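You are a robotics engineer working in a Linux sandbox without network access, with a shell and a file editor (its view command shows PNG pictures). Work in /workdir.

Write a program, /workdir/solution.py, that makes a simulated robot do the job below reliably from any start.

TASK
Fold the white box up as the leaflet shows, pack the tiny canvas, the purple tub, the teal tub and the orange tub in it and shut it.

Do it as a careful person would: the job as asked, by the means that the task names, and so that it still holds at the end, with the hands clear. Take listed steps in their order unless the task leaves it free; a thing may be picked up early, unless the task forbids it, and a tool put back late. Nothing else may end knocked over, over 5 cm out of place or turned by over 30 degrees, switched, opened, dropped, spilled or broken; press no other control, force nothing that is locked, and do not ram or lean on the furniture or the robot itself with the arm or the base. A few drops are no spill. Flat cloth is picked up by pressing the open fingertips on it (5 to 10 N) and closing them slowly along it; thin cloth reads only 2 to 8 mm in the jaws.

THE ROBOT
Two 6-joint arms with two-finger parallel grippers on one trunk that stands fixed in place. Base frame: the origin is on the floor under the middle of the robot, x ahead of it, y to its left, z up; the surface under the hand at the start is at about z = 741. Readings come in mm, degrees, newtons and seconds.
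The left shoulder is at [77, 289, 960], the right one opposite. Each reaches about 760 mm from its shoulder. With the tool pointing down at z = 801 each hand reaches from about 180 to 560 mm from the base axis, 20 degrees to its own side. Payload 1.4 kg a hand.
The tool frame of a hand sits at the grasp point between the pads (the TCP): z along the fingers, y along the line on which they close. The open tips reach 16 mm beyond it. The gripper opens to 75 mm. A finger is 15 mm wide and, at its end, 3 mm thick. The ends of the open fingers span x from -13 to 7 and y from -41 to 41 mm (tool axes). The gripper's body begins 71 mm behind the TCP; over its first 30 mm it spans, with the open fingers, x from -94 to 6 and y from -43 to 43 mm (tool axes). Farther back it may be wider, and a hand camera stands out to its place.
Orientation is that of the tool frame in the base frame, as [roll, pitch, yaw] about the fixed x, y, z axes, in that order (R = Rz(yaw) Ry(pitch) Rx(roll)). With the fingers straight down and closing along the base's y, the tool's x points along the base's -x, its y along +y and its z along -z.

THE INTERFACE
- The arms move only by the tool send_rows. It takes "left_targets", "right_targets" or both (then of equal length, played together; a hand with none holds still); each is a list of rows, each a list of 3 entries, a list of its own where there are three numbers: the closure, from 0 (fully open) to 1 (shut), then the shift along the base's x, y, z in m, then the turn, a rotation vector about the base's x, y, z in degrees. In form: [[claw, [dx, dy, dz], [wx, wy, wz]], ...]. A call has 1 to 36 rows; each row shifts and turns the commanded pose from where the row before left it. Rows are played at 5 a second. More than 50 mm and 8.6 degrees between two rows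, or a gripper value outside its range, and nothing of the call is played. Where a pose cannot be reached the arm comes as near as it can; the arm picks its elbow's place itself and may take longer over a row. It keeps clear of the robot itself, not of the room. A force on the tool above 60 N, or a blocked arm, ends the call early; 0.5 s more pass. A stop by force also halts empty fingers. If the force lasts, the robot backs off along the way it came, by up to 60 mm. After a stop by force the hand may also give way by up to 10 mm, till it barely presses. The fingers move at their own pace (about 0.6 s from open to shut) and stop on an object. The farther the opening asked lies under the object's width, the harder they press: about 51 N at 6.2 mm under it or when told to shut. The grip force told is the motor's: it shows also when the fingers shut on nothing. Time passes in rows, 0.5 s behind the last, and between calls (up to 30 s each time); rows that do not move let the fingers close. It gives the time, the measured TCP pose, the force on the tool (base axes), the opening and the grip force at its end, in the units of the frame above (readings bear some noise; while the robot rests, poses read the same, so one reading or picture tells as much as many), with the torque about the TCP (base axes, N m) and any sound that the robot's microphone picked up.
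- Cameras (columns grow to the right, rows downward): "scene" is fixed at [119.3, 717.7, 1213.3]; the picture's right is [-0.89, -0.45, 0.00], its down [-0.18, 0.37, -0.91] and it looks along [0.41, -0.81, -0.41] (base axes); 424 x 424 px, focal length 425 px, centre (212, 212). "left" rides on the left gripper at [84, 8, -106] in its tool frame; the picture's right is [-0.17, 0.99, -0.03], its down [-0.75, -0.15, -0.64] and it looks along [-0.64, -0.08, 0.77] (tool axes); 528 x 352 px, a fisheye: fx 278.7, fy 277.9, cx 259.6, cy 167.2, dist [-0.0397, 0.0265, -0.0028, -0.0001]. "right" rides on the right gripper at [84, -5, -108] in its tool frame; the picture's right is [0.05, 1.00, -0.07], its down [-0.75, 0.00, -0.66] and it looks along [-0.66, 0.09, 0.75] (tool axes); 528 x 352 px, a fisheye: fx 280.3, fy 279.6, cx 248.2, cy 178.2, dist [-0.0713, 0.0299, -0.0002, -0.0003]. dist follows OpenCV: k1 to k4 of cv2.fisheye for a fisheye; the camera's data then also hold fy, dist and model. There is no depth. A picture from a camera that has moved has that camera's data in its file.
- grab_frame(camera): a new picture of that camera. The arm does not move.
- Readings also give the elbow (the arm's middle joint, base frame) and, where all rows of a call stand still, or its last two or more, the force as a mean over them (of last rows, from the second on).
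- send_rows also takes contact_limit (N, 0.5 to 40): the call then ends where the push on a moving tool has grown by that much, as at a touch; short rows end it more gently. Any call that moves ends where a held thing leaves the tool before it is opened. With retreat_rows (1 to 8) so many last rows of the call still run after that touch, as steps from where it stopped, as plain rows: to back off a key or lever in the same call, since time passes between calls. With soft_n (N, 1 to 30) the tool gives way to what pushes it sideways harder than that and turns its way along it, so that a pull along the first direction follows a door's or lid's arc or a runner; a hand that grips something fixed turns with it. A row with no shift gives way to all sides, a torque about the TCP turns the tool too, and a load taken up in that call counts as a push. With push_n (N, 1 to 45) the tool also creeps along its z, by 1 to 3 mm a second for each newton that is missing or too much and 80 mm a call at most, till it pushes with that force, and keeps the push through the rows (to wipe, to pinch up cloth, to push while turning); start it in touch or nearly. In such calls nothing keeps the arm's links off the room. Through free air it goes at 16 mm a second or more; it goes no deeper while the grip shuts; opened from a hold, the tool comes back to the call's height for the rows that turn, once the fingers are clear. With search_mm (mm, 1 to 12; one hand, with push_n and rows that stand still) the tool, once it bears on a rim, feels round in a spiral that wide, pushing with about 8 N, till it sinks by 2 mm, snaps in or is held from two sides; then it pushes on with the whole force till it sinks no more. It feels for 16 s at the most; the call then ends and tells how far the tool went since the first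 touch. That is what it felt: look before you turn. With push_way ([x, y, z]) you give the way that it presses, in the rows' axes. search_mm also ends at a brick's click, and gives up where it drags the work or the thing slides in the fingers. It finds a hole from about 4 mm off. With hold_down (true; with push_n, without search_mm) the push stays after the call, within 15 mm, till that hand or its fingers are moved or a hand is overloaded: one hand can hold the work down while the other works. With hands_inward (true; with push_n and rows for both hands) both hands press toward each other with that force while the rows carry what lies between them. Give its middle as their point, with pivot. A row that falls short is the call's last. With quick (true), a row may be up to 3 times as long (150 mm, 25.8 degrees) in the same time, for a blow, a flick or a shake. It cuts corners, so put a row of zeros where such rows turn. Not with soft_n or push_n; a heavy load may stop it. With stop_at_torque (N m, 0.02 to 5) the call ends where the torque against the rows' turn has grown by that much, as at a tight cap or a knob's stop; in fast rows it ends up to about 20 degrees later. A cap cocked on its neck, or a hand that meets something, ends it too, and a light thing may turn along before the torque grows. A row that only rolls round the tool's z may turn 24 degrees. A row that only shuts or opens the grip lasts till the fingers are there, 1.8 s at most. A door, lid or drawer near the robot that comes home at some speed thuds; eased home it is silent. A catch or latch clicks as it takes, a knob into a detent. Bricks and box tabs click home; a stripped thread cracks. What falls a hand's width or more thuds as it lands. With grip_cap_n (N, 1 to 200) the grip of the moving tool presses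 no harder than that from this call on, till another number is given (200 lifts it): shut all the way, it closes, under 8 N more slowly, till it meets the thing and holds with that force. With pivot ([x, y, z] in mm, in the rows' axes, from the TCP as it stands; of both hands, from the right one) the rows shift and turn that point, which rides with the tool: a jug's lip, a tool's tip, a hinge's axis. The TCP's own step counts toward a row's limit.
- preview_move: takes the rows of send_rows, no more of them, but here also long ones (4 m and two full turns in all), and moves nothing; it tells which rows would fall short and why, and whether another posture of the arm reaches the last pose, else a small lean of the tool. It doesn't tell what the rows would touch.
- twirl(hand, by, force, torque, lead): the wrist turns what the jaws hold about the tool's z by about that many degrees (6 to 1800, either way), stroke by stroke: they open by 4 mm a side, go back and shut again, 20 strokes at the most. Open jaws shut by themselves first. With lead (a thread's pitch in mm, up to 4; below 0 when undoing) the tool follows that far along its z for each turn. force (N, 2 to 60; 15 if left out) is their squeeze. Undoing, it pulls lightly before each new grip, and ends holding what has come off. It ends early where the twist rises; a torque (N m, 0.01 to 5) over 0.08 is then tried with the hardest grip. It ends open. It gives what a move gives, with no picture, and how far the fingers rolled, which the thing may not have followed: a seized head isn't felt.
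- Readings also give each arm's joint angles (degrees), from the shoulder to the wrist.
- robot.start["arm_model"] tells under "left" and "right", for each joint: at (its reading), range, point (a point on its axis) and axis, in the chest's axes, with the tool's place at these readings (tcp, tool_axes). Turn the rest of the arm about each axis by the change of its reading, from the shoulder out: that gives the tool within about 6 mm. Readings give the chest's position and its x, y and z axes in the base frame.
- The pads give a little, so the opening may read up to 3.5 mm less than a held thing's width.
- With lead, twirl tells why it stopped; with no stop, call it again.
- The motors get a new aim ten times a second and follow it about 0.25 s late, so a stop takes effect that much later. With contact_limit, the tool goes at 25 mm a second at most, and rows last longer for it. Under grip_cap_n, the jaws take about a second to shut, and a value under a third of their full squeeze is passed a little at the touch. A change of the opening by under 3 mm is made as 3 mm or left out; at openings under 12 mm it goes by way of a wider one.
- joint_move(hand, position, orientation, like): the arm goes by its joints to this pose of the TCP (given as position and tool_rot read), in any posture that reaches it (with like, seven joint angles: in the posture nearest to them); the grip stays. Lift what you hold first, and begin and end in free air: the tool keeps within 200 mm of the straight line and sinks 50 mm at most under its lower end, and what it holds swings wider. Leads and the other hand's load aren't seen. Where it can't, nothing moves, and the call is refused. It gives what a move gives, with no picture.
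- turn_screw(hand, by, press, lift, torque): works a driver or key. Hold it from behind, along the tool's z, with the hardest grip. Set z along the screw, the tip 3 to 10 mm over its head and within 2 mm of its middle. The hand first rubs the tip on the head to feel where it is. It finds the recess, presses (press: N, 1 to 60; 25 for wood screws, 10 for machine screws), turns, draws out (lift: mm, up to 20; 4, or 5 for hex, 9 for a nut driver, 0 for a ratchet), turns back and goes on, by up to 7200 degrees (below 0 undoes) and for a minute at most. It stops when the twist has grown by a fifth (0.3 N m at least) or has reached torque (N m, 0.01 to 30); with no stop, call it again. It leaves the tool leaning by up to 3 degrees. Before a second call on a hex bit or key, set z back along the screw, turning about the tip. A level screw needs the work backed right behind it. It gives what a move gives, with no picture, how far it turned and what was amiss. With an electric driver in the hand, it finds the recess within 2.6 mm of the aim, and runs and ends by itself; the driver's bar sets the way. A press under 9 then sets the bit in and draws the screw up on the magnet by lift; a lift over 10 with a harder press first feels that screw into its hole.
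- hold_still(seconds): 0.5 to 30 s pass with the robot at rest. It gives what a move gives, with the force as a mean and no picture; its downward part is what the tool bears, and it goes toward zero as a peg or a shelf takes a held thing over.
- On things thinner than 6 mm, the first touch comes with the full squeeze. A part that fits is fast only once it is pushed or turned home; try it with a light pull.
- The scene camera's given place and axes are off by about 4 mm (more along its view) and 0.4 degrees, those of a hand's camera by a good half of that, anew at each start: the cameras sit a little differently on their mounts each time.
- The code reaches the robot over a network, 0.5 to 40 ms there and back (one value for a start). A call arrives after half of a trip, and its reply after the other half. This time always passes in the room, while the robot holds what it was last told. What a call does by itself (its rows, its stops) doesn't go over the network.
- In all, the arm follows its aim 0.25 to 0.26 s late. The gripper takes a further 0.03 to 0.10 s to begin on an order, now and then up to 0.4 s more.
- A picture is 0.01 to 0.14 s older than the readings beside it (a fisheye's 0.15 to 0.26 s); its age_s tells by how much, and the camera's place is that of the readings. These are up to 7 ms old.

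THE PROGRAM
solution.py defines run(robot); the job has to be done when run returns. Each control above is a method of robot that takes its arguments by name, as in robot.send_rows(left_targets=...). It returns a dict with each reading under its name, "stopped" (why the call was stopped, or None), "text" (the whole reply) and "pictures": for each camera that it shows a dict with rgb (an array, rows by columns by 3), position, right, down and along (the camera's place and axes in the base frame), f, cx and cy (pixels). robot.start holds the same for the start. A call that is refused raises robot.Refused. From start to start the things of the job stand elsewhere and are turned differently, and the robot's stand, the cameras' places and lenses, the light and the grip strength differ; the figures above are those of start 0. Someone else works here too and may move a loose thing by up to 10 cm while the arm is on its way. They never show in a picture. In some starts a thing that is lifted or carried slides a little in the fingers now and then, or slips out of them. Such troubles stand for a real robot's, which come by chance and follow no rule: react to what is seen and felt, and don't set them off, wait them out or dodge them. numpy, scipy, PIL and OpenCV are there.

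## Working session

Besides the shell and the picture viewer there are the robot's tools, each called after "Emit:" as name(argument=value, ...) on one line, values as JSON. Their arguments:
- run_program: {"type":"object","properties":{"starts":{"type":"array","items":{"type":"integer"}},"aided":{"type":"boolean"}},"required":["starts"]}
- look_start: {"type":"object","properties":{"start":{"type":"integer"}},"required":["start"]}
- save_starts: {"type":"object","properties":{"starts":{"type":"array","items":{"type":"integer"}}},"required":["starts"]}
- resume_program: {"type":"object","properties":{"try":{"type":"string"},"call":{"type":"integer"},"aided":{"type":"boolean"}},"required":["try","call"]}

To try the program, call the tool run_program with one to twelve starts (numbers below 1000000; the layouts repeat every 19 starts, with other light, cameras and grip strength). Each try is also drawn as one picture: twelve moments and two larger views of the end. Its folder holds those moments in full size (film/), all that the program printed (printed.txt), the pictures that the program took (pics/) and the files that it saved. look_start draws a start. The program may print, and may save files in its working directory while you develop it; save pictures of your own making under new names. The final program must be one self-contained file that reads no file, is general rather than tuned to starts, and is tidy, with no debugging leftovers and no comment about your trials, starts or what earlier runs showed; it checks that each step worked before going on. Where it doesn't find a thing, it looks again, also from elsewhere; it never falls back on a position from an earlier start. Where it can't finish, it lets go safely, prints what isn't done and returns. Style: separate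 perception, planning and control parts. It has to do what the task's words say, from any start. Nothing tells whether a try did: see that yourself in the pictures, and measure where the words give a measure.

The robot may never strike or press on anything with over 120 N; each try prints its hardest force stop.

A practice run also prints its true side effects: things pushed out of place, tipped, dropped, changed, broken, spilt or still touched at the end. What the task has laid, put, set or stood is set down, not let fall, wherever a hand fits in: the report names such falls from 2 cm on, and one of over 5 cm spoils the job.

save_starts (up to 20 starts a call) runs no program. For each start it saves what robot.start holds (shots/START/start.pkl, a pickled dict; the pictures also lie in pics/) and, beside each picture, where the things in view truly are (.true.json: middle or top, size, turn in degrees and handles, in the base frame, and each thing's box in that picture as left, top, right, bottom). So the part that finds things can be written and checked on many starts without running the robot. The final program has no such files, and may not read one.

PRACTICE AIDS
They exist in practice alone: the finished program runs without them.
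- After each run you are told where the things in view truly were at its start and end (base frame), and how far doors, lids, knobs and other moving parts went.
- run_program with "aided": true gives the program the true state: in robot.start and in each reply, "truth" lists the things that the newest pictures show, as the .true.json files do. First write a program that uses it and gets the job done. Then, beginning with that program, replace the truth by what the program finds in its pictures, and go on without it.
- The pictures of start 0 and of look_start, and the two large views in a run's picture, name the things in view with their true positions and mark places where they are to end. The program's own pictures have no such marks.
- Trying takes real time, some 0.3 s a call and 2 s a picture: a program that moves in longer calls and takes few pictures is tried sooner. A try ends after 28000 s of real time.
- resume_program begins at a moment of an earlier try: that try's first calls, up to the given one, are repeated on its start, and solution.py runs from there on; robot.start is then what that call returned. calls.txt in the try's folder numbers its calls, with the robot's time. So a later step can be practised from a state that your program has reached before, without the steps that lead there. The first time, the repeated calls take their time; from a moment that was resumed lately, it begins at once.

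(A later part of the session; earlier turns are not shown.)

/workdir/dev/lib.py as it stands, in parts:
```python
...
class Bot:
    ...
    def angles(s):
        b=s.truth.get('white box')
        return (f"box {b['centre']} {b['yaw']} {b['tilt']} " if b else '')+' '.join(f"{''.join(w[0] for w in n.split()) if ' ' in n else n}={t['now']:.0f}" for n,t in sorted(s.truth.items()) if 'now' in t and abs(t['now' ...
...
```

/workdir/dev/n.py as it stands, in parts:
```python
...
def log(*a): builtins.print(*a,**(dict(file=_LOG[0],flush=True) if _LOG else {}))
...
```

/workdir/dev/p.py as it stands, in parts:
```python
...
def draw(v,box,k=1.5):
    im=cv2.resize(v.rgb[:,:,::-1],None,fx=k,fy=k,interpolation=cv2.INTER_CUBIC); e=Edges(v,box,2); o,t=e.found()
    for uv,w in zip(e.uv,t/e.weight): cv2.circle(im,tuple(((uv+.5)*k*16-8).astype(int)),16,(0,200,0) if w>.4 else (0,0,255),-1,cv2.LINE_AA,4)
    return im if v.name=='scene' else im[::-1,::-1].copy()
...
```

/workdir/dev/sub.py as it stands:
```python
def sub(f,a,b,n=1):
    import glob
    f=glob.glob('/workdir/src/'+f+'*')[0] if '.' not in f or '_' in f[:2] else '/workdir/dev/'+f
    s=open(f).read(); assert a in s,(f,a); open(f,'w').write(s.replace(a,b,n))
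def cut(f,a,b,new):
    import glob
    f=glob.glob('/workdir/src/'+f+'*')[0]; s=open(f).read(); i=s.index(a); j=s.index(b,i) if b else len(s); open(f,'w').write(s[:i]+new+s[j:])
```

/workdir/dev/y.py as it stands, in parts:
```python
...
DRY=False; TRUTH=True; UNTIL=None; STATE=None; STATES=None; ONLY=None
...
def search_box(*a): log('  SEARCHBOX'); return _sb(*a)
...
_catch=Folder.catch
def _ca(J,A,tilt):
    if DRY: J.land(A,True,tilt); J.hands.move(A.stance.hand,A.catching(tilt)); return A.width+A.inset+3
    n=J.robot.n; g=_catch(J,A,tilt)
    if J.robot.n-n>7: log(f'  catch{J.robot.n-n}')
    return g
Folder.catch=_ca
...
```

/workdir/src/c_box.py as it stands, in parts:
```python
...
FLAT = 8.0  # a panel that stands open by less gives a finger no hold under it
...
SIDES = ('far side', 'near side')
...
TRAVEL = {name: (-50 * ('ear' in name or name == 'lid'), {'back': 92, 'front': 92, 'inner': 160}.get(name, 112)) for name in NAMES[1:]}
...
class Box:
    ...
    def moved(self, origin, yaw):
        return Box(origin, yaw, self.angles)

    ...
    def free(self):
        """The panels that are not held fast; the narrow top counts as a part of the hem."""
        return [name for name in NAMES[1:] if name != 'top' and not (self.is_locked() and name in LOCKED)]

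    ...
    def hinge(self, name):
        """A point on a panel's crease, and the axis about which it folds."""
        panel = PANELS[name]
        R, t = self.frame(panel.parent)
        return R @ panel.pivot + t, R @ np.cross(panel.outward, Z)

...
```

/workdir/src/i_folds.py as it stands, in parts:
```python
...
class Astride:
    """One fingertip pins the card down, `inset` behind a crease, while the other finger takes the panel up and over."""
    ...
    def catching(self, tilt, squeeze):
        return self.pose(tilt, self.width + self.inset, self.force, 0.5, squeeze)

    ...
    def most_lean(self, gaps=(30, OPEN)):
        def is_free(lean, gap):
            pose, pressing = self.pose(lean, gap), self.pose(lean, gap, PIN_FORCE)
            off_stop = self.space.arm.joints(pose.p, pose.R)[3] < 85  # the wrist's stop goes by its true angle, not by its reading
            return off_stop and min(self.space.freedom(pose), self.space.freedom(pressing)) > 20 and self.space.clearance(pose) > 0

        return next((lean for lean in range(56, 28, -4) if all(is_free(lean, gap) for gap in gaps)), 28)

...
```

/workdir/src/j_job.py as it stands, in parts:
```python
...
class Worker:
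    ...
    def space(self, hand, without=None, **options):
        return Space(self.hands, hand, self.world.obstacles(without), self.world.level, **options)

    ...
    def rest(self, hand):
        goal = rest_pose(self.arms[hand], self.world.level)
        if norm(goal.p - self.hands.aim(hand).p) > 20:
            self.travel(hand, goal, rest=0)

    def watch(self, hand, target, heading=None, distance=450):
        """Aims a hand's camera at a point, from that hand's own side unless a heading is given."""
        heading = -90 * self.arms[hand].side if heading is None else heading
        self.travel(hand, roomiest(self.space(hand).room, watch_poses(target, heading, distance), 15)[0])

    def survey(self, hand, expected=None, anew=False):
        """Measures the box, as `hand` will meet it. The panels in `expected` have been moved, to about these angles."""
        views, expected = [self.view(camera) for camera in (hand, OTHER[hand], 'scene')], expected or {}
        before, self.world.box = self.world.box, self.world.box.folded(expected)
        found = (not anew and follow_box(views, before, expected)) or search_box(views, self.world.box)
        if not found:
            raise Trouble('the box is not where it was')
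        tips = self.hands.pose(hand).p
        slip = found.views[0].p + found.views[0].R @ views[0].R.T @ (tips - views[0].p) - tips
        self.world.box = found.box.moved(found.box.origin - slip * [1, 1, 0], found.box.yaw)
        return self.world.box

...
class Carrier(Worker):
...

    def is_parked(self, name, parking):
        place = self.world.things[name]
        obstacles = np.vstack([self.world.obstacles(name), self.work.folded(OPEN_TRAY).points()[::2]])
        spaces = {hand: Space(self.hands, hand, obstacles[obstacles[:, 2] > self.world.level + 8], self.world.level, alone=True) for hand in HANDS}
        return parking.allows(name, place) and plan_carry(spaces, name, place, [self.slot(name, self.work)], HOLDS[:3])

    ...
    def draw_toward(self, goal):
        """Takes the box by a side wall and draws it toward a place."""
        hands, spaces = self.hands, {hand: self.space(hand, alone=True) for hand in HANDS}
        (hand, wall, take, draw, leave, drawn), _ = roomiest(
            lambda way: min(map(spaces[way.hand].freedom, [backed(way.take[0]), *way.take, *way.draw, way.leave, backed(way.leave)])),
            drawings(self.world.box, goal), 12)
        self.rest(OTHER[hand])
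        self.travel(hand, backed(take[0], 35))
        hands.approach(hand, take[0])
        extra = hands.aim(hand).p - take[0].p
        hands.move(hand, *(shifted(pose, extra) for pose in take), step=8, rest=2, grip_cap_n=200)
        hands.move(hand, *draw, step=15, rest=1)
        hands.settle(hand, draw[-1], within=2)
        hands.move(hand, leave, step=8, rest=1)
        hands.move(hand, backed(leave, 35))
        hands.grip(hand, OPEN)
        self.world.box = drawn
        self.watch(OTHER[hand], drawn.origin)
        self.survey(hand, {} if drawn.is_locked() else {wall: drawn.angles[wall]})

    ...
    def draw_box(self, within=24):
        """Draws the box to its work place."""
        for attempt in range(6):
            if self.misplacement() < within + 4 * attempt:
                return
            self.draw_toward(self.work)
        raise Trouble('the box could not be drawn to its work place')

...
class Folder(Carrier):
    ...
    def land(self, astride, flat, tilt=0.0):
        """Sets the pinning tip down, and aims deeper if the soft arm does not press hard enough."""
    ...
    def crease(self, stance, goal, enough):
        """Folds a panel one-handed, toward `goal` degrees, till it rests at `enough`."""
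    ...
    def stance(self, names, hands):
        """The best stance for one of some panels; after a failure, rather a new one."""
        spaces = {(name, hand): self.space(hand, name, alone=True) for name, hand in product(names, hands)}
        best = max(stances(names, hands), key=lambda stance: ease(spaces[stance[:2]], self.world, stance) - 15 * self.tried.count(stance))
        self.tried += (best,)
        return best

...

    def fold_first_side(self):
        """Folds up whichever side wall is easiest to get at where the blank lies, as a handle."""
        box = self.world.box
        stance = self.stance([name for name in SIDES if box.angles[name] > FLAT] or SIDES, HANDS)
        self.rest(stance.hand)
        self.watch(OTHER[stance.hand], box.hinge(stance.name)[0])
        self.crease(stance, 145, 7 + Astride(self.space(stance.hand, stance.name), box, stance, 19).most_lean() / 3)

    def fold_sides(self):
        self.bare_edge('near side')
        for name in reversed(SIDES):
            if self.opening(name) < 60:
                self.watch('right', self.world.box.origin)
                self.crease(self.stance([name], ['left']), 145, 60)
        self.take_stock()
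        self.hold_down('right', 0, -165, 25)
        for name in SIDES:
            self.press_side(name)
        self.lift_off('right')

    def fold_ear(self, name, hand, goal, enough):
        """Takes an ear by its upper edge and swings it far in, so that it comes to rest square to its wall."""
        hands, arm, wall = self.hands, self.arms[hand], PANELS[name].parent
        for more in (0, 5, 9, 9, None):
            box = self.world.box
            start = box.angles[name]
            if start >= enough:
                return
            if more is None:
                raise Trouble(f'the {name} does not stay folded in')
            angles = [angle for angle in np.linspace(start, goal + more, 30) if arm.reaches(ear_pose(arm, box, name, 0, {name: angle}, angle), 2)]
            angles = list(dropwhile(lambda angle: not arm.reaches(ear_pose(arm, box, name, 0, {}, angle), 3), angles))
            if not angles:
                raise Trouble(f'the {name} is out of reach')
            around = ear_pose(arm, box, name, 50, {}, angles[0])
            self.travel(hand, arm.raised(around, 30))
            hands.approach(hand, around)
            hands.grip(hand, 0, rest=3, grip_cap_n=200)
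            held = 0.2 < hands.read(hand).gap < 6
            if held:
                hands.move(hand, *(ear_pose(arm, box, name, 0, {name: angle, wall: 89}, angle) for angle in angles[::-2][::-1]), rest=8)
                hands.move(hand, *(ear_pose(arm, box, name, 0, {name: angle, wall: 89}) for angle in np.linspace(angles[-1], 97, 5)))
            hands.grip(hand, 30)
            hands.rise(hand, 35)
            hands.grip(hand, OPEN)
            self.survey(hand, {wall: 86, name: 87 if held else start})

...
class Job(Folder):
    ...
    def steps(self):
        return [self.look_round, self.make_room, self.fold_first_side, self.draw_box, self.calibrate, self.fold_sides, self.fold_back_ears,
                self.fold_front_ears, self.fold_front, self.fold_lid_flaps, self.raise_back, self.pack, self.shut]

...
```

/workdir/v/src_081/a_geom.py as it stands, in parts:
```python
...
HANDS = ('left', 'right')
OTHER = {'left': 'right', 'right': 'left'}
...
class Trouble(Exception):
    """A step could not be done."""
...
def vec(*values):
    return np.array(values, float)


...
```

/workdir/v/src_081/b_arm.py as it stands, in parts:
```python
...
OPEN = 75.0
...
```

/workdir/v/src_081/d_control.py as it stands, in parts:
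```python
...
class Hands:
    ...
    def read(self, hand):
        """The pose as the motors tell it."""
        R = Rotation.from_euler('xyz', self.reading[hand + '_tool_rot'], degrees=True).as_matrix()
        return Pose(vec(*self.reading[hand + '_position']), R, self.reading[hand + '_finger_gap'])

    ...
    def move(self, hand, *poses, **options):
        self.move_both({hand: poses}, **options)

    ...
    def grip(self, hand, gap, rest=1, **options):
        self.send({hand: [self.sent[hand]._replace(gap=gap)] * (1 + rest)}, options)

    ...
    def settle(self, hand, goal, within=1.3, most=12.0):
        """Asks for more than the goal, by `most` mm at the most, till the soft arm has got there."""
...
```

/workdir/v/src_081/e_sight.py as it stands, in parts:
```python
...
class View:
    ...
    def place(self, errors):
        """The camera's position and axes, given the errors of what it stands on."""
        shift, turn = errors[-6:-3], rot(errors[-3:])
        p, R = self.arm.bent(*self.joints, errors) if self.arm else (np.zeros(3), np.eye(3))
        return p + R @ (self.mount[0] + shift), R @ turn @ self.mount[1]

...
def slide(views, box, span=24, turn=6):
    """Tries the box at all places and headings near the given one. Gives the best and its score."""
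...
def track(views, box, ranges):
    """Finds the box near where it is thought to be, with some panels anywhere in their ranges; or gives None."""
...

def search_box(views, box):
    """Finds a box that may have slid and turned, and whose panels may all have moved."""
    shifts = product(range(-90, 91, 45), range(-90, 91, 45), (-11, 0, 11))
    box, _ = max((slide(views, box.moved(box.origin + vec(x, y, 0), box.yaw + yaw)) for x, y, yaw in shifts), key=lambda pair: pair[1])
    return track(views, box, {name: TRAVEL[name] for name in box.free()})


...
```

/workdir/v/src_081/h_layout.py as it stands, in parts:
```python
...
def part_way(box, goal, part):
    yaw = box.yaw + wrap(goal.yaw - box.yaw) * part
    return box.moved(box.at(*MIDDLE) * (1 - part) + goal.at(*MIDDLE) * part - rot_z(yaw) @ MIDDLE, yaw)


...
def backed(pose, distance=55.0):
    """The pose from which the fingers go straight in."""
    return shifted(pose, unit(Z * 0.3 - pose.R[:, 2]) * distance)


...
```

```bash
cd /workdir/src && sed -n 120,204p e_sight.py; cd ../dev; W=900 ./F 082 41; grep -n "fold_first_side" -A22 ../runs/082_start41/log.txt | cut -c1-200 | head -50
```

```text
        reach = self.offsets[-1]
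        peaks = self.evidence[:, 1:-1] * (self.evidence[:, 1:-1] >= np.maximum(self.evidence[:, :-2], self.evidence[:, 2:]))
        rows, best = np.arange(len(peaks)), (peaks * (1 - 0.3 * abs(self.offsets[1:-1]) / reach)).argmax(1)
        before, at, after = (self.evidence[rows, best + k] for k in range(3))
        offset = self.offsets[best + 1] + self.STEP * np.clip((before - after) / 2 / np.minimum(before - 2 * at + after, -1e-6), -1, 1)
        trust = np.clip((peaks[rows, best] - 0.3) / 0.35, 0, 1) / (1 + (offset / max(0.8, reach / 4)) ** 2)
        return offset, self.weight * trust

    def per_degree(self, pivot, axis):
        return np.radians((np.cross(axis, self.points - pivot) * self.pixels_per_mm).sum(1))


def slide(views, box, span=24, turn=6):
    """Tries the box at all places and headings near the given one. Gives the best and its score."""
    grid = np.array(list(product(np.arange(-span, span + 1, 2.0), np.arange(-span, span + 1, 2.0), np.arange(-turn, turn + 0.1, 0.75))))
    scores = np.zeros(len(grid))
    for view in views:
        edges = Edges(view, box, 2 * span + 10)
        evidence = ndimage.maximum_filter1d(edges.evidence[::2], 7, axis=1)
        evidence = evidence - evidence.mean(1, keepdims=True)
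        moves = np.c_[edges.pixels_per_mm[:, :2], edges.per_degree(box.origin, Z)][::2]
        columns = np.clip(((grid @ moves.T + edges.offsets[-1]) / Edges.STEP + 0.5).astype(int), 0, len(edges.offsets) - 1)
        scores += evidence[np.arange(len(moves)), columns] @ edges.weight[::2]
    x, y, yaw = grid[(scores - 0.03 * norm(grid * [1, 1, 3])).argmax()]
    return box.moved(box.origin + vec(x, y, 0), box.yaw + yaw), scores.max()


def swing(views, box, ranges, step=2.0):
    """Tries panels, each carried by the one before, at all angles in their ranges. Gives the box at the best."""
    def score(other):
        seen = sum(Edges(view, other, 0.75 * step, next(iter(ranges))).score() for view in views)
        return seen - 0.08 * sum(abs(other.angles[name] - box.angles[name]) for name in ranges)

    return max((box.folded(dict(zip(ranges, angles))) for angles in product(*(np.arange(*ends, step) for ends in ranges.values()))), key=score)


Fit = namedtuple('Fit', 'box views covariance support count')


def fit(views, box, spread, play=(0.7, 0.2), reaches=(6, 4, 3, 2, 2)):
    """Fits the box's place, heading and angles, and each camera's place, to the edges in the views.

    `spread` tells how far x, y, the heading and each panel's angle may be off; `play` the same for a camera.
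    """
    views = [copy(view) for view in views]
    prior = np.diag(np.r_[spread, np.tile(np.repeat(play, 3), len(views))] ** -2.0)
    total, own = np.zeros(len(prior)), len(spread)
    for reach in reaches:
        normal, pull, hits, count = prior.copy(), -prior @ total, 0.0, 1e-6
        for k, view in enumerate(views):
            edges = Edges(view, box, reach)
            offset, trust = edges.found()
            slopes = np.zeros((len(offset), len(prior)))
            slopes[:, :3] = np.c_[edges.pixels_per_mm[:, :2], edges.per_degree(box.origin, Z)]
            for j, name in enumerate(NAMES[1:], 1):
                slopes[:, 2 + j] = edges.per_degree(*box.hinge(name)) * CARRIES[j, edges.panel]
            slopes[:, own + 6 * k:][:, :6] = -np.c_[edges.pixels_per_mm, np.transpose([edges.per_degree(view.p, a) for a in (X, Y, Z)])]
            normal += slopes.T * trust @ slopes
            pull += slopes.T @ (trust * offset)
            hits, count = hits + trust.sum(), count + edges.weight.sum()
        step = np.linalg.solve(normal, pull)
        total += step
        box = Box(box.origin + vec(*step[:2], 0), box.yaw + step[2], {name: box.angles[name] + a for name, a in zip(NAMES[1:], step[3:own])})
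        for view, change in zip(views, step[own:].reshape(-1, 6)):
            view.p, view.R = view.p + change[:3], rot(change[3:]) @ view.R
    return Fit(box, views, np.linalg.inv(normal), hits / count, hits)


def spreads(shift, turn, angles):
    return np.r_[shift, shift, turn, [angles.get(name, 0.01) for name in NAMES[1:]]]


def track(views, box, ranges):
    """Finds the box near where it is thought to be, with some panels anywhere in their ranges; or gives None."""
    spread = spreads(5, 2, {**dict.fromkeys(box.loose(), 1.0), **dict.fromkeys(ranges, 4.0)})
    box = fit(views, slide(views, box)[0], spread, play=(1.5, 0.3)).box.folded({name: box.angles[name] for name in ranges})
    for name in ranges:
        if name == 'back':
            box = swing(views, box, {part: ranges[part] for part in ('back', 'lid')}, 4.0)
        elif name != 'lid':
            box = swing(views, box, {name: ranges[name]})
    found = fit(views, box, spread, play=(1.5, 0.3), reaches=(5, 4, 3, 2, 2))
    return found if found.support > 0.4 and found.count > 60 else None


== 41
fold_first_side #84 t171 | * fs r 0 0 48 | s27 329,-56/18 | !! fold first side: the edge of the far side could not be caught crease:1826 catch:1806 | SEARCHBOX | s30 304,-68/22 | * fs l -45 0 48 | s33 304,-68/22 | s36 304,-68/22 fs=8 | s39 299,-71/23 fs=30 
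draw_box #154 t316 | draw l fs 380,65 lean 2,0,0 room108 | SEARCHBOX | lost 42 | !! draw box: the box is not where it was draw_toward:1705 survey:1514 | SEARCHBOX | lost 45 | !! draw box: the box is not where it was survey:1514 | SEARCHBOX | lost 48 | !! draw box: the box is not where it was survey:1514 | SEARCHBOX | lost 51 | !! draw box: the box is not where it was survey:1514 | SEARCHBOX | lost 54 | !! draw box: the box is not where it was survey:1514 | SEARCHBOX | lost 57 | !! draw box: the box is not where it was survey:1514
GAVE UP
7:fold_first_side #84 t171
8-  * fs r 0 0 48
9-  s27 329,-56/18 e-1,2 
10-  !! fold first side: the edge of the far side could not be caught crease:1826 catch:1806
11-  SEARCHBOX
12-  s30 304,-68/22 e-1,0 
13-  * fs l -45 0 48
14-  s33 304,-68/22 e-1,-1 
15-  s36 304,-68/22 e0,-1 fs=8 
16-  s39 299,-71/23 e-2,-1 fs=30 
17-draw_box #154 t316
18-  draw l fs 380,65 lean 2,0,0 room108
19-  SEARCHBOX
20-  lost 42
21-  !! draw box: the box is not where it was draw_toward:1705 survey:1514
22-  SEARCHBOX
23-  lost 45
24-  !! draw box: the box is not where it was survey:1514
25-  SEARCHBOX
26-  lost 48
27-  !! draw box: the box is not where it was survey:1514
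28-  SEARCHBOX
29-  lost 51
```

```bash
cd /workdir/src && cat d_control.py; cat /tmp/inj.py; cat ../dev/sub.py
```

```text
# ========================================================================================= control

HIGH_ABOVE = 860.0


def between(start, goal, step, turn=8.0):
    """Poses on the straight way from one pose to another, the first left out."""
    w = turn_of(goal.R @ start.R.T)
    count = int(max(norm(goal.p - start.p) / step, norm(w) / turn)) + 1
    return [Pose(start.p + (goal.p - start.p) * k / count, rot(w * k / count) @ start.R, goal.gap) for k in range(1, count + 1)]


class Hands:
    """Moves the two hands through true poses and keeps the newest readings."""

    def __init__(self, robot):
        self.robot, self.reading = robot, robot.start
        self.arms = {hand: Arm(hand, robot.start['chest position']) for hand in HANDS}
        self.sent = {hand: self.read(hand) for hand in HANDS}
        self.scene_errors, self.clicks, self.unsure = np.zeros(6), 0, set()

    def read(self, hand):
        """The pose as the motors tell it."""
        R = Rotation.from_euler('xyz', self.reading[hand + '_tool_rot'], degrees=True).as_matrix()
        return Pose(vec(*self.reading[hand + '_position']), R, self.reading[hand + '_finger_gap'])

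    def pose(self, hand):
        p, R, gap = self.read(hand)
        return Pose(*self.arms[hand].actual(p, R, self.sent[hand]), gap)

    def aim(self, hand):
        p, R, gap = self.sent[hand]
        return Pose(*self.arms[hand].actual(p, R), gap)

    def force(self, hand):
        return vec(*self.reading.get(hand + '_mean force', self.reading[hand + '_contact_force']))

    def move(self, hand, *poses, **options):
        self.move_both({hand: poses}, **options)

    def move_both(self, ways, step=30.0, turn=8.0, rest=0, **options):
        """Goes straight from pose to pose, by `step` mm and `turn` degrees a row at most, then stands for `rest` rows."""
        self.play({hand: self.motor_poses(hand, poses, step, turn) for hand, poses in ways.items()}, rest, options)

    def play(self, rows, rest, options):
        count = max(len(poses) for poses in rows.values()) + rest
        rows = {hand: poses + poses[-1:] * (count - len(poses)) for hand, poses in rows.items()}
        for first in range(0, count, 36):
            self.send({hand: poses[first:first + 36] for hand, poses in rows.items()}, options)

    def grip(self, hand, gap, rest=1, **options):
        self.send({hand: [self.sent[hand]._replace(gap=gap)] * (1 + rest)}, options)

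    def rise(self, hand, height):
        self.move(hand, self.arms[hand].raised(self.aim(hand), height))
        self.hang_free(hand)

    def hang_free(self, hand):
        """A stop leaves the motors' aim in doubt; in free air it is what they read. The doubt ends high above the work."""
        if hand in self.unsure:
            self.grip(hand, self.sent[hand].gap)
            self.sent[hand] = self.read(hand)._replace(gap=self.sent[hand].gap)
            if self.sent[hand].p[2] > HIGH_ABOVE:
                self.unsure.remove(hand)

    def approach(self, hand, goal):
        """Goes straight to a pose nearby, with the sag that the arm shows now made up for, and settles there."""
        aim = shifted(goal, Z * np.clip(self.aim(hand).p[2] - self.pose(hand).p[2], 0, 8))
        self.move(hand, aim if self.arms[hand].reaches(aim) else goal, step=12, rest=1)
        self.settle(hand, goal)

    def settle(self, hand, goal, within=1.3, most=12.0):
        """Asks for more than the goal, by `most` mm at the most, till the soft arm has got there."""
        for _ in range(3):
            miss = goal.p - self.pose(hand).p
            if norm(miss) < within:
                break
            aim = self.aim(hand)
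            extra = aim.p + miss - goal.p
            aim = shifted(aim, miss - extra * max(0.0, 1 - most / max(norm(extra), 1e-6)))
            if self.arms[hand].reaches(aim):
                self.move(hand, aim, rest=1)

    def motor_poses(self, hand, poses, step, turn):
        arm, last, asked = self.arms[hand], self.aim(hand), [self.sent[hand]]
        for goal in poses:
            for pose in between(last, goal, step, turn):
                p, R = arm.nominal(pose.p, pose.R)
                if arm.margin(p, R) < 0.3:
                    raise Trouble(f'the {hand} hand cannot reach {np.round(pose.p)}')
                asked += between(asked[-1], Pose(p, R, pose.gap), 49.0, 8.5)
            last = goal
        return asked[1:]

    def aim_after_stop(self, hand):
        """A stop sets the motors' aim to where the arm is, but for a little of its downward push."""
        return shifted(self.read(hand), -Z * np.clip(self.force(hand)[2] / 2, 0, 10))

    def send(self, poses, options):
        targets = {}
        for hand, way in poses.items():
            targets[hand + '_targets'] = [
                [float(np.clip(1 - b.gap / OPEN, 0, 1)), ((b.p - a.p) / 1000).tolist(), turn_of(b.R @ a.R.T).tolist()]
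                for a, b in zip([self.sent[hand]] + way, way)]
        try:
            self.reading = self.robot.send_rows(**targets, **options)
        except self.robot.Refused as refusal:
            raise Trouble(f'a move was refused: {refusal}')
        self.clicks += self.reading['text'].count('click')
        short = self.reading['stopped'] or ('out of reach' in self.reading['text'] and 'out of reach')
        ways = {**{hand: [self.sent[hand]] * len(way) for hand in HANDS}, **poses}
        self.sent = {hand: self.aim_after_stop(hand)._replace(gap=way[-1].gap) if short else way[-1] for hand, way in ways.items()}
        self.unsure.update(HANDS if short else ())
        if short and 'left the tool' in short:
            # Card that gives way between the fingers reads like a lost load; whoever carries a thing checks the gap.
            row = re.search(r'row (\d+)', self.reading['text'])
            done = min(int(row.group(1)) if row else 1, len(way) - 1)
            self.play({hand: between(self.sent[hand], way[done], 12.0, 2.5) + way[done + 1:] for hand, way in ways.items()}, 0, options)
        elif short:
            raise Trouble(f'a move ended early: {short}')
TRUTH=False
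_lf=Folder.lock_front
def _lf2(self):
    if not self.failures and round(self.robot.start['left_position'][1]) in INJ: raise Trouble('injected')
    _lf(self)
Folder.lock_front=_lf2
INJ=(299,238,102)
def sub(f,a,b,n=1):
    import glob
    f=glob.glob('/workdir/src/'+f+'*')[0] if '.' not in f or '_' in f[:2] else '/workdir/dev/'+f
    s=open(f).read(); assert a in s,(f,a); open(f,'w').write(s.replace(a,b,n))
def cut(f,a,b,new):
    import glob
    f=glob.glob('/workdir/src/'+f+'*')[0]; s=open(f).read(); i=s.index(a); j=s.index(b,i) if b else len(s); open(f,'w').write(s[:i]+new+s[j:])
```

```bash
cd /workdir/dev && cat tr; ./tr 082 41 140 172 | cut -c1-200
```

```text
#!/bin/bash
# tr RUN START FROM TO
awk -v a=$3 -v b=$4 '{n=substr($1,2)+0; if(n>=a&&n<=b){$2="";$NF="";print}}' ../runs/$(printf %03d $1)_start$2/trace.txt | sed -E 's/:[0-9]+ / /; s/\.[0-9]([, ])/\1/g; s/ +/ /g' | uniq./tr: line 3: printf: 082: invalid octal number
awk: fatal: cannot open file `../runs/000_start41/trace.txt' for reading: No such file or directory
```

```bash
cd /workdir/dev && python3 sheet.py 82:41 "[39,40,41,42,43,44]" 0.8
```

```text
(no output)
```

View /workdir/v/s.png

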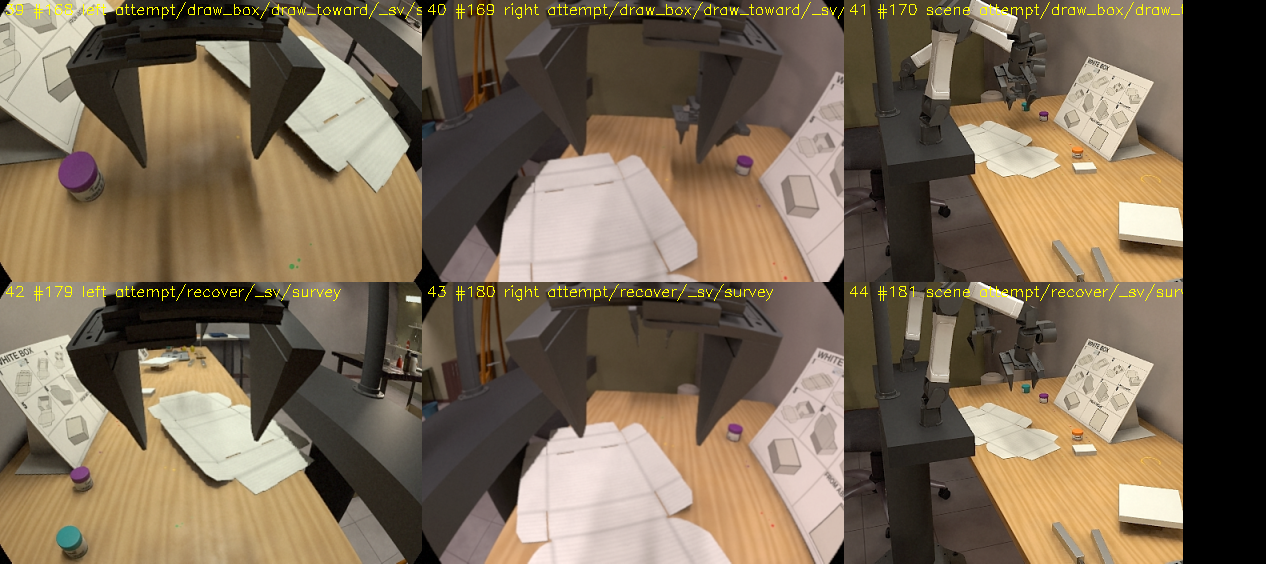

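```bash
cd /workdir/dev && ./tr 82 41 140 167 | cut -c1-200; for s in 35 36 43 53; do grep -h "draw_toward" ../runs/082_start$s/trace.txt | head -7 | tail -4| cut -c1-170; echo; done
```

```text
#140 crease l 83,45,11 148,45,15 g62.5/62 f0 F-3,2,0 
#144 approach l 66,44,8 144,44,9 g75.1/75 f0 F-2,3,1 
#145 settle l 65,44,7 143,43,8 g75.1/75 f0 F0,1,0 
#146 land l 63,48,-1 141,47,-1 g75.1/75 f0 F-1,0,26 
#148 crease l 74,45,3 104,45,45 g48.5/51 f0 F5,2,24 
#148 crease r 30,-237,182 -41,-207,182 g74.7/75 f0 F1,0,1 
#148 crease l 74,45,3 104,45,45 g48.5/51 f0 F5,2,24 
#149 crease l 58,44,5 136,44,5 g75.1/75 f0 F0,1,1 
#150 rise l 58,42,20 136,43,21 g75.1/75 f0 F3,-3,-1 
#151 hang_free l 58,42,20 136,43,20 g75.1/75 f0 F2,-1,0 
#155 travel r -82,-338,154 -78,-261,154 g74.7/75 f0 F0,0,0 
#156 hang_free r -82,-339,154 -78,-261,154 g74.7/75 f0 F0,0,0 
#157 travel l 81,30,49 140,30,47 g55.9/56 f0 F0,0,0 
#158 hang_free l 81,30,49 140,30,47 g55.9/56 f0 F0,0,0 
#159 approach l 79,29,13 138,29,11 g55.9/56 f0 F0,0,1 
#160 settle l 80,29,12 139,29,10 g55.9/56 f0 F0,0,1 
#161 draw_toward l 125,29,11 g0.0/0 f39 F0,0,1 
#162 draw_toward l 236,75,36 g0.0/0 f38 F-3,2,0 
#163 settle l 237,78,35 g0.0/0 f39 F2,-1,0 
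#164 draw_toward l 206,88,22 261,64,22 g56.2/56 f0 F1,-1,1 
#165 draw_toward l 206,88,53 260,64,53 g56.2/56 f0 F1,-1,-2 
#166 draw_toward l 197,92,54 269,61,54 g75.1/75 f0 F-1,1,0 
#167 travel r 68,-142,181 -2,-111,181 g74.7/75 f0 F-1,0,0 
#147 k35 draw_toward:1701 l 192.1,-6.4,67.2 248.6,-6.2,50.7 g55.8/56 f0 F-4,1,0 q21,64,0,44,77,63,-65/T0,0,0
#148 k35 draw_toward:1702 l 181.7,-5.7,68.4 256.2,-5.2,46.5 g74.6/75 f0 F2,-1,0 q21,64,0,45,77,63,-65/T0,0,0
#508 k149 draw_toward:1697 l 85.5,-19.6,34.0  g1.3/0 f50 F0,0,0 q38,54,0,68,55,87,-54/T0,1,1
#509 k149 draw_toward:1698 l 102.7,-21.8,37.4  g1.0/0 f50 F-2,2,0 q37,59,0,58,60,88,-51/T0,0,0

#143 k36 draw_toward:1698 l 89.7,-32.9,42.4  g1.1/0 f52 F1,6,7 q30,62,0,54,67,91,-60/T-7,0,0
#147 k36 draw_toward:1700 l 60.8,-39.1,20.8 118.2,-52.6,21.2 g56.0/56 f0 F3,-1,-1 q30,62,0,58,61,90,-59/T0,0,0
#148 k36 draw_toward:1701 l 59.4,-38.3,55.2 116.8,-51.8,55.4 g56.0/56 f0 F1,0,0 q30,59,0,55,67,90,-59/T0,-1,0
#149 k36 draw_toward:1702 l 49.7,-36.7,55.1 125.7,-54.5,55.3 g75.0/75 f0 F0,0,-1 q30,60,0,55,67,90,-59/T0,0,0

#111 k31 draw_toward:1698 l 108.9,-22.5,35.1  g1.6/0 f14 F-3,1,0 q30,61,0,57,60,92,-55/T0,1,0
#113 k31 draw_toward:1700 l 78.0,-15.7,18.7 135.1,-30.7,18.3 g56.1/56 f0 F2,-1,0 q31,61,0,60,57,92,-55/T0,0,0
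#114 k31 draw_toward:1701 l 78.2,-16.1,53.9 135.4,-31.0,53.7 g56.1/56 f0 F-1,-1,-1 q31,58,0,57,62,92,-55/T0,0,0
#115 k31 draw_toward:1702 l 69.1,-13.3,54.6 144.5,-33.1,54.4 g75.0/75 f0 F-1,0,-1 q31,58,0,57,62,92,-55/T0,0,0

#193 k43 draw_toward:1701 r -173.5,7.4,77.9 -224.0,3.2,46.9 g56.4/56 f0 F0,0,-1 q73,37,0,98,35,122,-20/T0,0,0
#194 k43 draw_toward:1702 r -165.3,8.8,84.1 -231.6,3.6,43.2 g75.1/75 f0 F0,1,-1 q73,37,0,98,35,122,-20/T0,0,0
#293 k82 draw_toward:1697 l -100.2,-20.1,33.4  g1.0/0 f59 F1,-1,2 q58,34,0,105,41,91,-32/T1,-1,0
#294 k82 draw_toward:1698 l -71.4,-9.4,37.1  g1.0/0 f60 F1,-1,-2 q59,29,0,113,31,102,-36/T0,0,0
```

```bash
cd /workdir/dev && python3 - <<'E'
from sub import *
sub('y.py','''def _ca(J,A,tilt):
    if DRY: J.land(A,True,tilt); J.hands.move(A.stance.hand,A.catching(tilt)); return A.width+A.inset+3
    n=J.robot.n; g=_catch(J,A,tilt)
    if J.robot.n-n>7: log(f'  catch{J.robot.n-n}')
    return g''','''def _ca(J,space,st,inset,tilt):
    if DRY:
        A=Astride(space,J.world.box,st,inset); J.land(A,True,tilt); J.hands.move(st.hand,A.catching(tilt,8)); return Astride(space,J.world.box,st,inset+3)
    n=J.robot.n; g=_catch(J,space,st,inset,tilt)
    if J.robot.n-n>7: log(f'  catch{J.robot.n-n}',f'pin{J.forces.pin:.0f}')
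    return g''')
sub('j_','''        hands.move(hand, *draw, step=15, rest=1)
        hands.settle(hand, draw[-1], within=2)
        hands.move(hand, leave, step=8, rest=1)
        hands.move(hand, backed(leave, 35))
        hands.grip(hand, OPEN)
        self.world.box = drawn
''','''        if not self.holds_card(hand):
            hands.move(hand, take[0])
            raise Trouble(f'the {wall} has slipped out of the fingers')
        self.world.box = part_way(self.world.box, drawn, 0.5)  # the best guess if the move ends early
        hands.move(hand, *draw, step=15, rest=1)
        self.world.box = drawn
        hands.settle(hand, draw[-1], within=2)
        hands.move(hand, leave, step=8, rest=1)
        hands.move(hand, backed(leave, 35))
        hands.grip(hand, OPEN)
''')
sub('j_','''    def is_parked(self''','''    def holds_card(self, hand):
        return 0.2 < self.hands.read(hand).gap

    def is_parked(self''')
E
grep -h "draw_toward" ../runs/07[5-9]*/trace.txt ../runs/08*/trace.txt | awk '{print $0}' | grep -o " g[0-9.]*/0 " | sort | uniq -c | sort -k2 -V | tr '\n' ' '; grep -n "fold_first_side\|draw_box" y.py n.py dry3.py rsm | cut -c1-200
```

```text
      2  g0.0/0        5  g0.9/0       37  g1.0/0       29  g1.1/0       23  g1.2/0        5  g1.3/0        3  g1.4/0        1  g1.6/0        3  g1.7/0        2  g1.9/0        1  g4.4/0        1  g5.9/0        1  g6.0/0        1  g6.4/0        1  g6.5/0        1  g6.9/0        2  g7.0/0        1  g7.1/0        1  g7.6/0        1  g8.4/0        2  g8.6/0        1  g9.0/0        1  g11.2/0        1  g12.0/0        1  g15.8/0        1  g20.2/0  
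```

```bash
cd /workdir/dev && for d in ../runs/07[4-9]* ../runs/08*; do [ -f $d/log.txt ] && awk -v d=$(basename $d) '/^fold_first_side/{f=1;s=""} /^draw_box/{if(f)print d, s; f=0} f&&/\*/{s=s" ["$2" "$3" "$6"]"} f&&/=/{s=s" "$NF}' $d/log.txt; done | sed 's/_start/:/' | cut -c1-110 | tail -60 | column -c 200
```

```text
bash: column: command not found
```

```bash
cd /workdir/dev && for d in ../runs/07[4-9]* ../runs/08*; do [ -f $d/log.txt ] && awk -v d=$(basename $d) '/^fold_first_side/{f=1;s=""} /^draw_box/{if(f)print d, s; f=0} f&&/\*/{s=s" ["$2" "$3" "$6"]"} f&&/=/{s=s" "$NF}' $d/log.txt; done | sed 's/_start/:/; s/[fn]s=//g' | cut -c1-70 | tail -48 | paste - - - 
```

```text
079:40  [ns l 44] 23 40	079:42  [fs l 56] 27	079:43  [fs l 56] 13 29
079:49  [fs l 56] 29	079:50  [fs r 48] 26	079:52  [fs l 52] 20 44
079:55  [fs l 56] 20(-4) 43	079:56  [fs l 52] 29	080:41  [fs r 48] 7 [fs l 56] 23 48
081:40  [ns l 44] [ns l 44]	081:41  [fs r 48] [fs l 48] 6 21 44	081:43  [fs l 56] 12 28
081:45  [fs r 28] 19	081:51  [fs r 56] 22 45	081:53  [ns r 32] 13 23
081:54  [fs l 40] 12 23	081:57  [fs l 56] 19 37	081:58  [fs l 40] 19 32
081:59  [ns l 44] 15 29	081:64  [fs r 28] 20	082:35  [fs l 36] 18 26
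082:36  [fs l 56] 0 18 46	082:40  [fs l 56] 21 44	082:41  [fs r 48] [fs l 48] 8 30
082:43  [fs l 56] 11 26	082:48  [fs l 56] 18 44	082:53  [ns r 32] 16 25
082:54  [fs l 40] 11 23	082:59  [fs l 56] 11 23 48	
```

```bash
cd /workdir/dev && python3 - <<'E'
from sub import *
cut('j_','    def fold_first_side(self):','    def fold_sides(self):','''    def fetch_blank(self):
        """Folds up whichever side wall is easiest to get at where the blank lies, and draws the blank by it to its work place."""
        box = self.world.box
        stance = self.stance([name for name in SIDES if box.angles[name] > FLAT] or SIDES, HANDS)
        self.rest(stance.hand)
        self.watch(OTHER[stance.hand], box.hinge(stance.name)[0])
        within_reach = 7 + Astride(self.space(stance.hand, stance.name), box, stance, 19).most_lean() / 3
        more_than_before = min(box.angles[stance.name] + 1, 40)
        self.crease(stance, 145, max(within_reach, more_than_before))
        self.draw_box()

''')
sub('j_','''self.make_room, self.fold_first_side, self.draw_box, self.calibrate, self.fold_sides, self.fold_back_ears,
                self.fold_front_ears, self.fold_front,''','''self.make_room, self.fetch_blank, self.calibrate, self.fold_sides, self.fold_back_ears, self.fold_front_ears,
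                self.fold_front,''')
sub('j_','''            held = 0.2 < hands.read(hand).gap < 6
''','''            held = self.holds_card(hand) and hands.read(hand).gap < 6
''')
cut('e_','def search_box(views, box):','\n\nCELL','''def search_box(views, box, steps):
    """Finds a box that may have slid and turned, by so many steps of the search, and whose panels may all have moved."""
    shifts, turns = 45 * np.arange(-steps, steps + 1), 11 * np.arange(1 - steps, steps)
    guesses = (box.moved(box.origin + vec(x, y, 0), box.yaw + yaw) for x, y, yaw in product(shifts, shifts, turns))
    box, _ = max((slide(views, guess) for guess in guesses), key=lambda pair: pair[1])
    return track(views, box, {name: TRAVEL[name] for name in box.free()})
''')
sub('j_','search_box(views, self.world.box)','search_box(views, self.world.box, 2 if self.failures < 2 else 3)')
E
grep -n "search_box" y.py n.py | cut -c1-200; sed -n 1,100p ../src/a_geom.py | grep -n "def tool" -A8; grep -n "def with_tip" -A4 ../src/*.py; grep -n "def tip_of" -A4 ../src/*.py; grep -n "def tips_at" -A6 ../src/*.py
```

```text
y.py:25:_sb=search_box
y.py:26:def search_box(*a): log('  SEARCHBOX'); return _sb(*a)
85:def tool(heading, lean=0.0, toward=None):
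86-    """A downward tool whose fingers' slanted backs face `heading` and whose tips lean `toward` an azimuth."""
87-    toward = heading if toward is None else toward
88-    return rot_z(toward) @ rot_y(-lean) @ rot_z(heading - toward) @ DOWN
89-
90-
91-def segment_distance(a0, a1, b0, b1):
92-    u, v, w = a1 - a0, b1 - b0, a0 - b0
93-    uu, vv, uv = (u * u).sum(-1) + 1e-9, (v * v).sum(-1) + 1e-9, (u * v).sum(-1)
../src/b_arm.py:150:def with_tip(point, R, gap):
../src/b_arm.py-151-    return Pose(point - R[:, 2] * TIP_REACH, R, gap)
../src/b_arm.py-152-
../src/b_arm.py-153-
../src/b_arm.py-154-def shifted(pose, shift):
../src/b_arm.py:145:def tip_of(pose):
../src/b_arm.py-146-    """The middle between the fingertips."""
../src/b_arm.py-147-    return pose.p + pose.R[:, 2] * TIP_REACH
../src/b_arm.py-148-
../src/b_arm.py-149-
../src/b_arm.py:139:def tips_at(point, R, gap):
../src/b_arm.py-140-    """The pose that puts the middle between the fingertips over a point, their lowest corner at its height."""
../src/b_arm.py-141-    corners = np.array([(x, y * (gap / 2 + FINGER_END), TIP_REACH) for x in (-6, 6.5) for y in (-1, 1)]) @ R.T
../src/b_arm.py-142-    return Pose(point - vec(*(R[:2, 2] * TIP_REACH), corners[:, 2].min()), R, gap)
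../src/b_arm.py-143-
../src/b_arm.py-144-
../src/b_arm.py-145-def tip_of(pose):
```

```bash
cd /workdir/dev && ./dr | cut -c1-200 | grep -i "!!\|ERR\|END\|GAVE" | head -20
```

```text
0 | calls | 334 | work 380,65,741 box 419,14,741 | draw l fs 380,65 lean 20,20,20 room33 | END #334 t0 real 16
1 | calls | 331 | work 370,65,750 box 263,86,750 | draw l fs 370,65 lean 7,0,0 room35 | END #331 t0 real 20
2 | calls | 310 | work 375,65,749 box 409,265,749 | draw l fs 375,65 lean 0,0,0 room23 | END #310 t0 real 14
4 | calls | 334 | work 385,65,741 box 393,187,741 | draw l ns 385,65 lean 11,0,16 room35 | END #334 t0 real 16
5 | calls | 322 | work 390,65,733 box 395,99,733 | draw l fs 390,65 lean 0,0,0 room83 | END #322 t0 real 16
7 | calls | 333 | work 380,65,742 box 257,-149,742 | draw r fs 380,65 lean 24,20,20 room21 | END #333 t0 real 16
9 | calls | 330 | work 390,65,745 box 419,12,745 | draw r fs 390,65 lean 20,20,20 room47 | END #330 t0 real 15
10 | calls | 334 | work 385,65,733 box 406,57,733 | draw l fs 385,65 lean 0,0,0 room52 | END #334 t0 real 15
13 | calls | 338 | work 380,65,737 box 336,-132,737 | draw r fs 380,65 lean 20,20,20 room24 | END #338 t0 real 17
15 | calls | 342 | work 390,65,743 box 472,23,743 | draw l ns 390,65 lean 25,0,32 room13 | END #342 t0 real 16
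16 | calls | 334 | work 370,65,743 box 272,103,743 | draw l fs 370,65 lean 7,0,0 room41 | END #334 t0 real 21
17 | calls | 326 | work 380,65,737 box 394,122,737 | draw l fs 380,65 lean 0,0,0 room19 | END #326 t0 real 15
```

```bash
cd /workdir/dev && ./mk y.py /tmp/inj.py && cp -r ../src ../v/src_083
```

```text
(no output)
```

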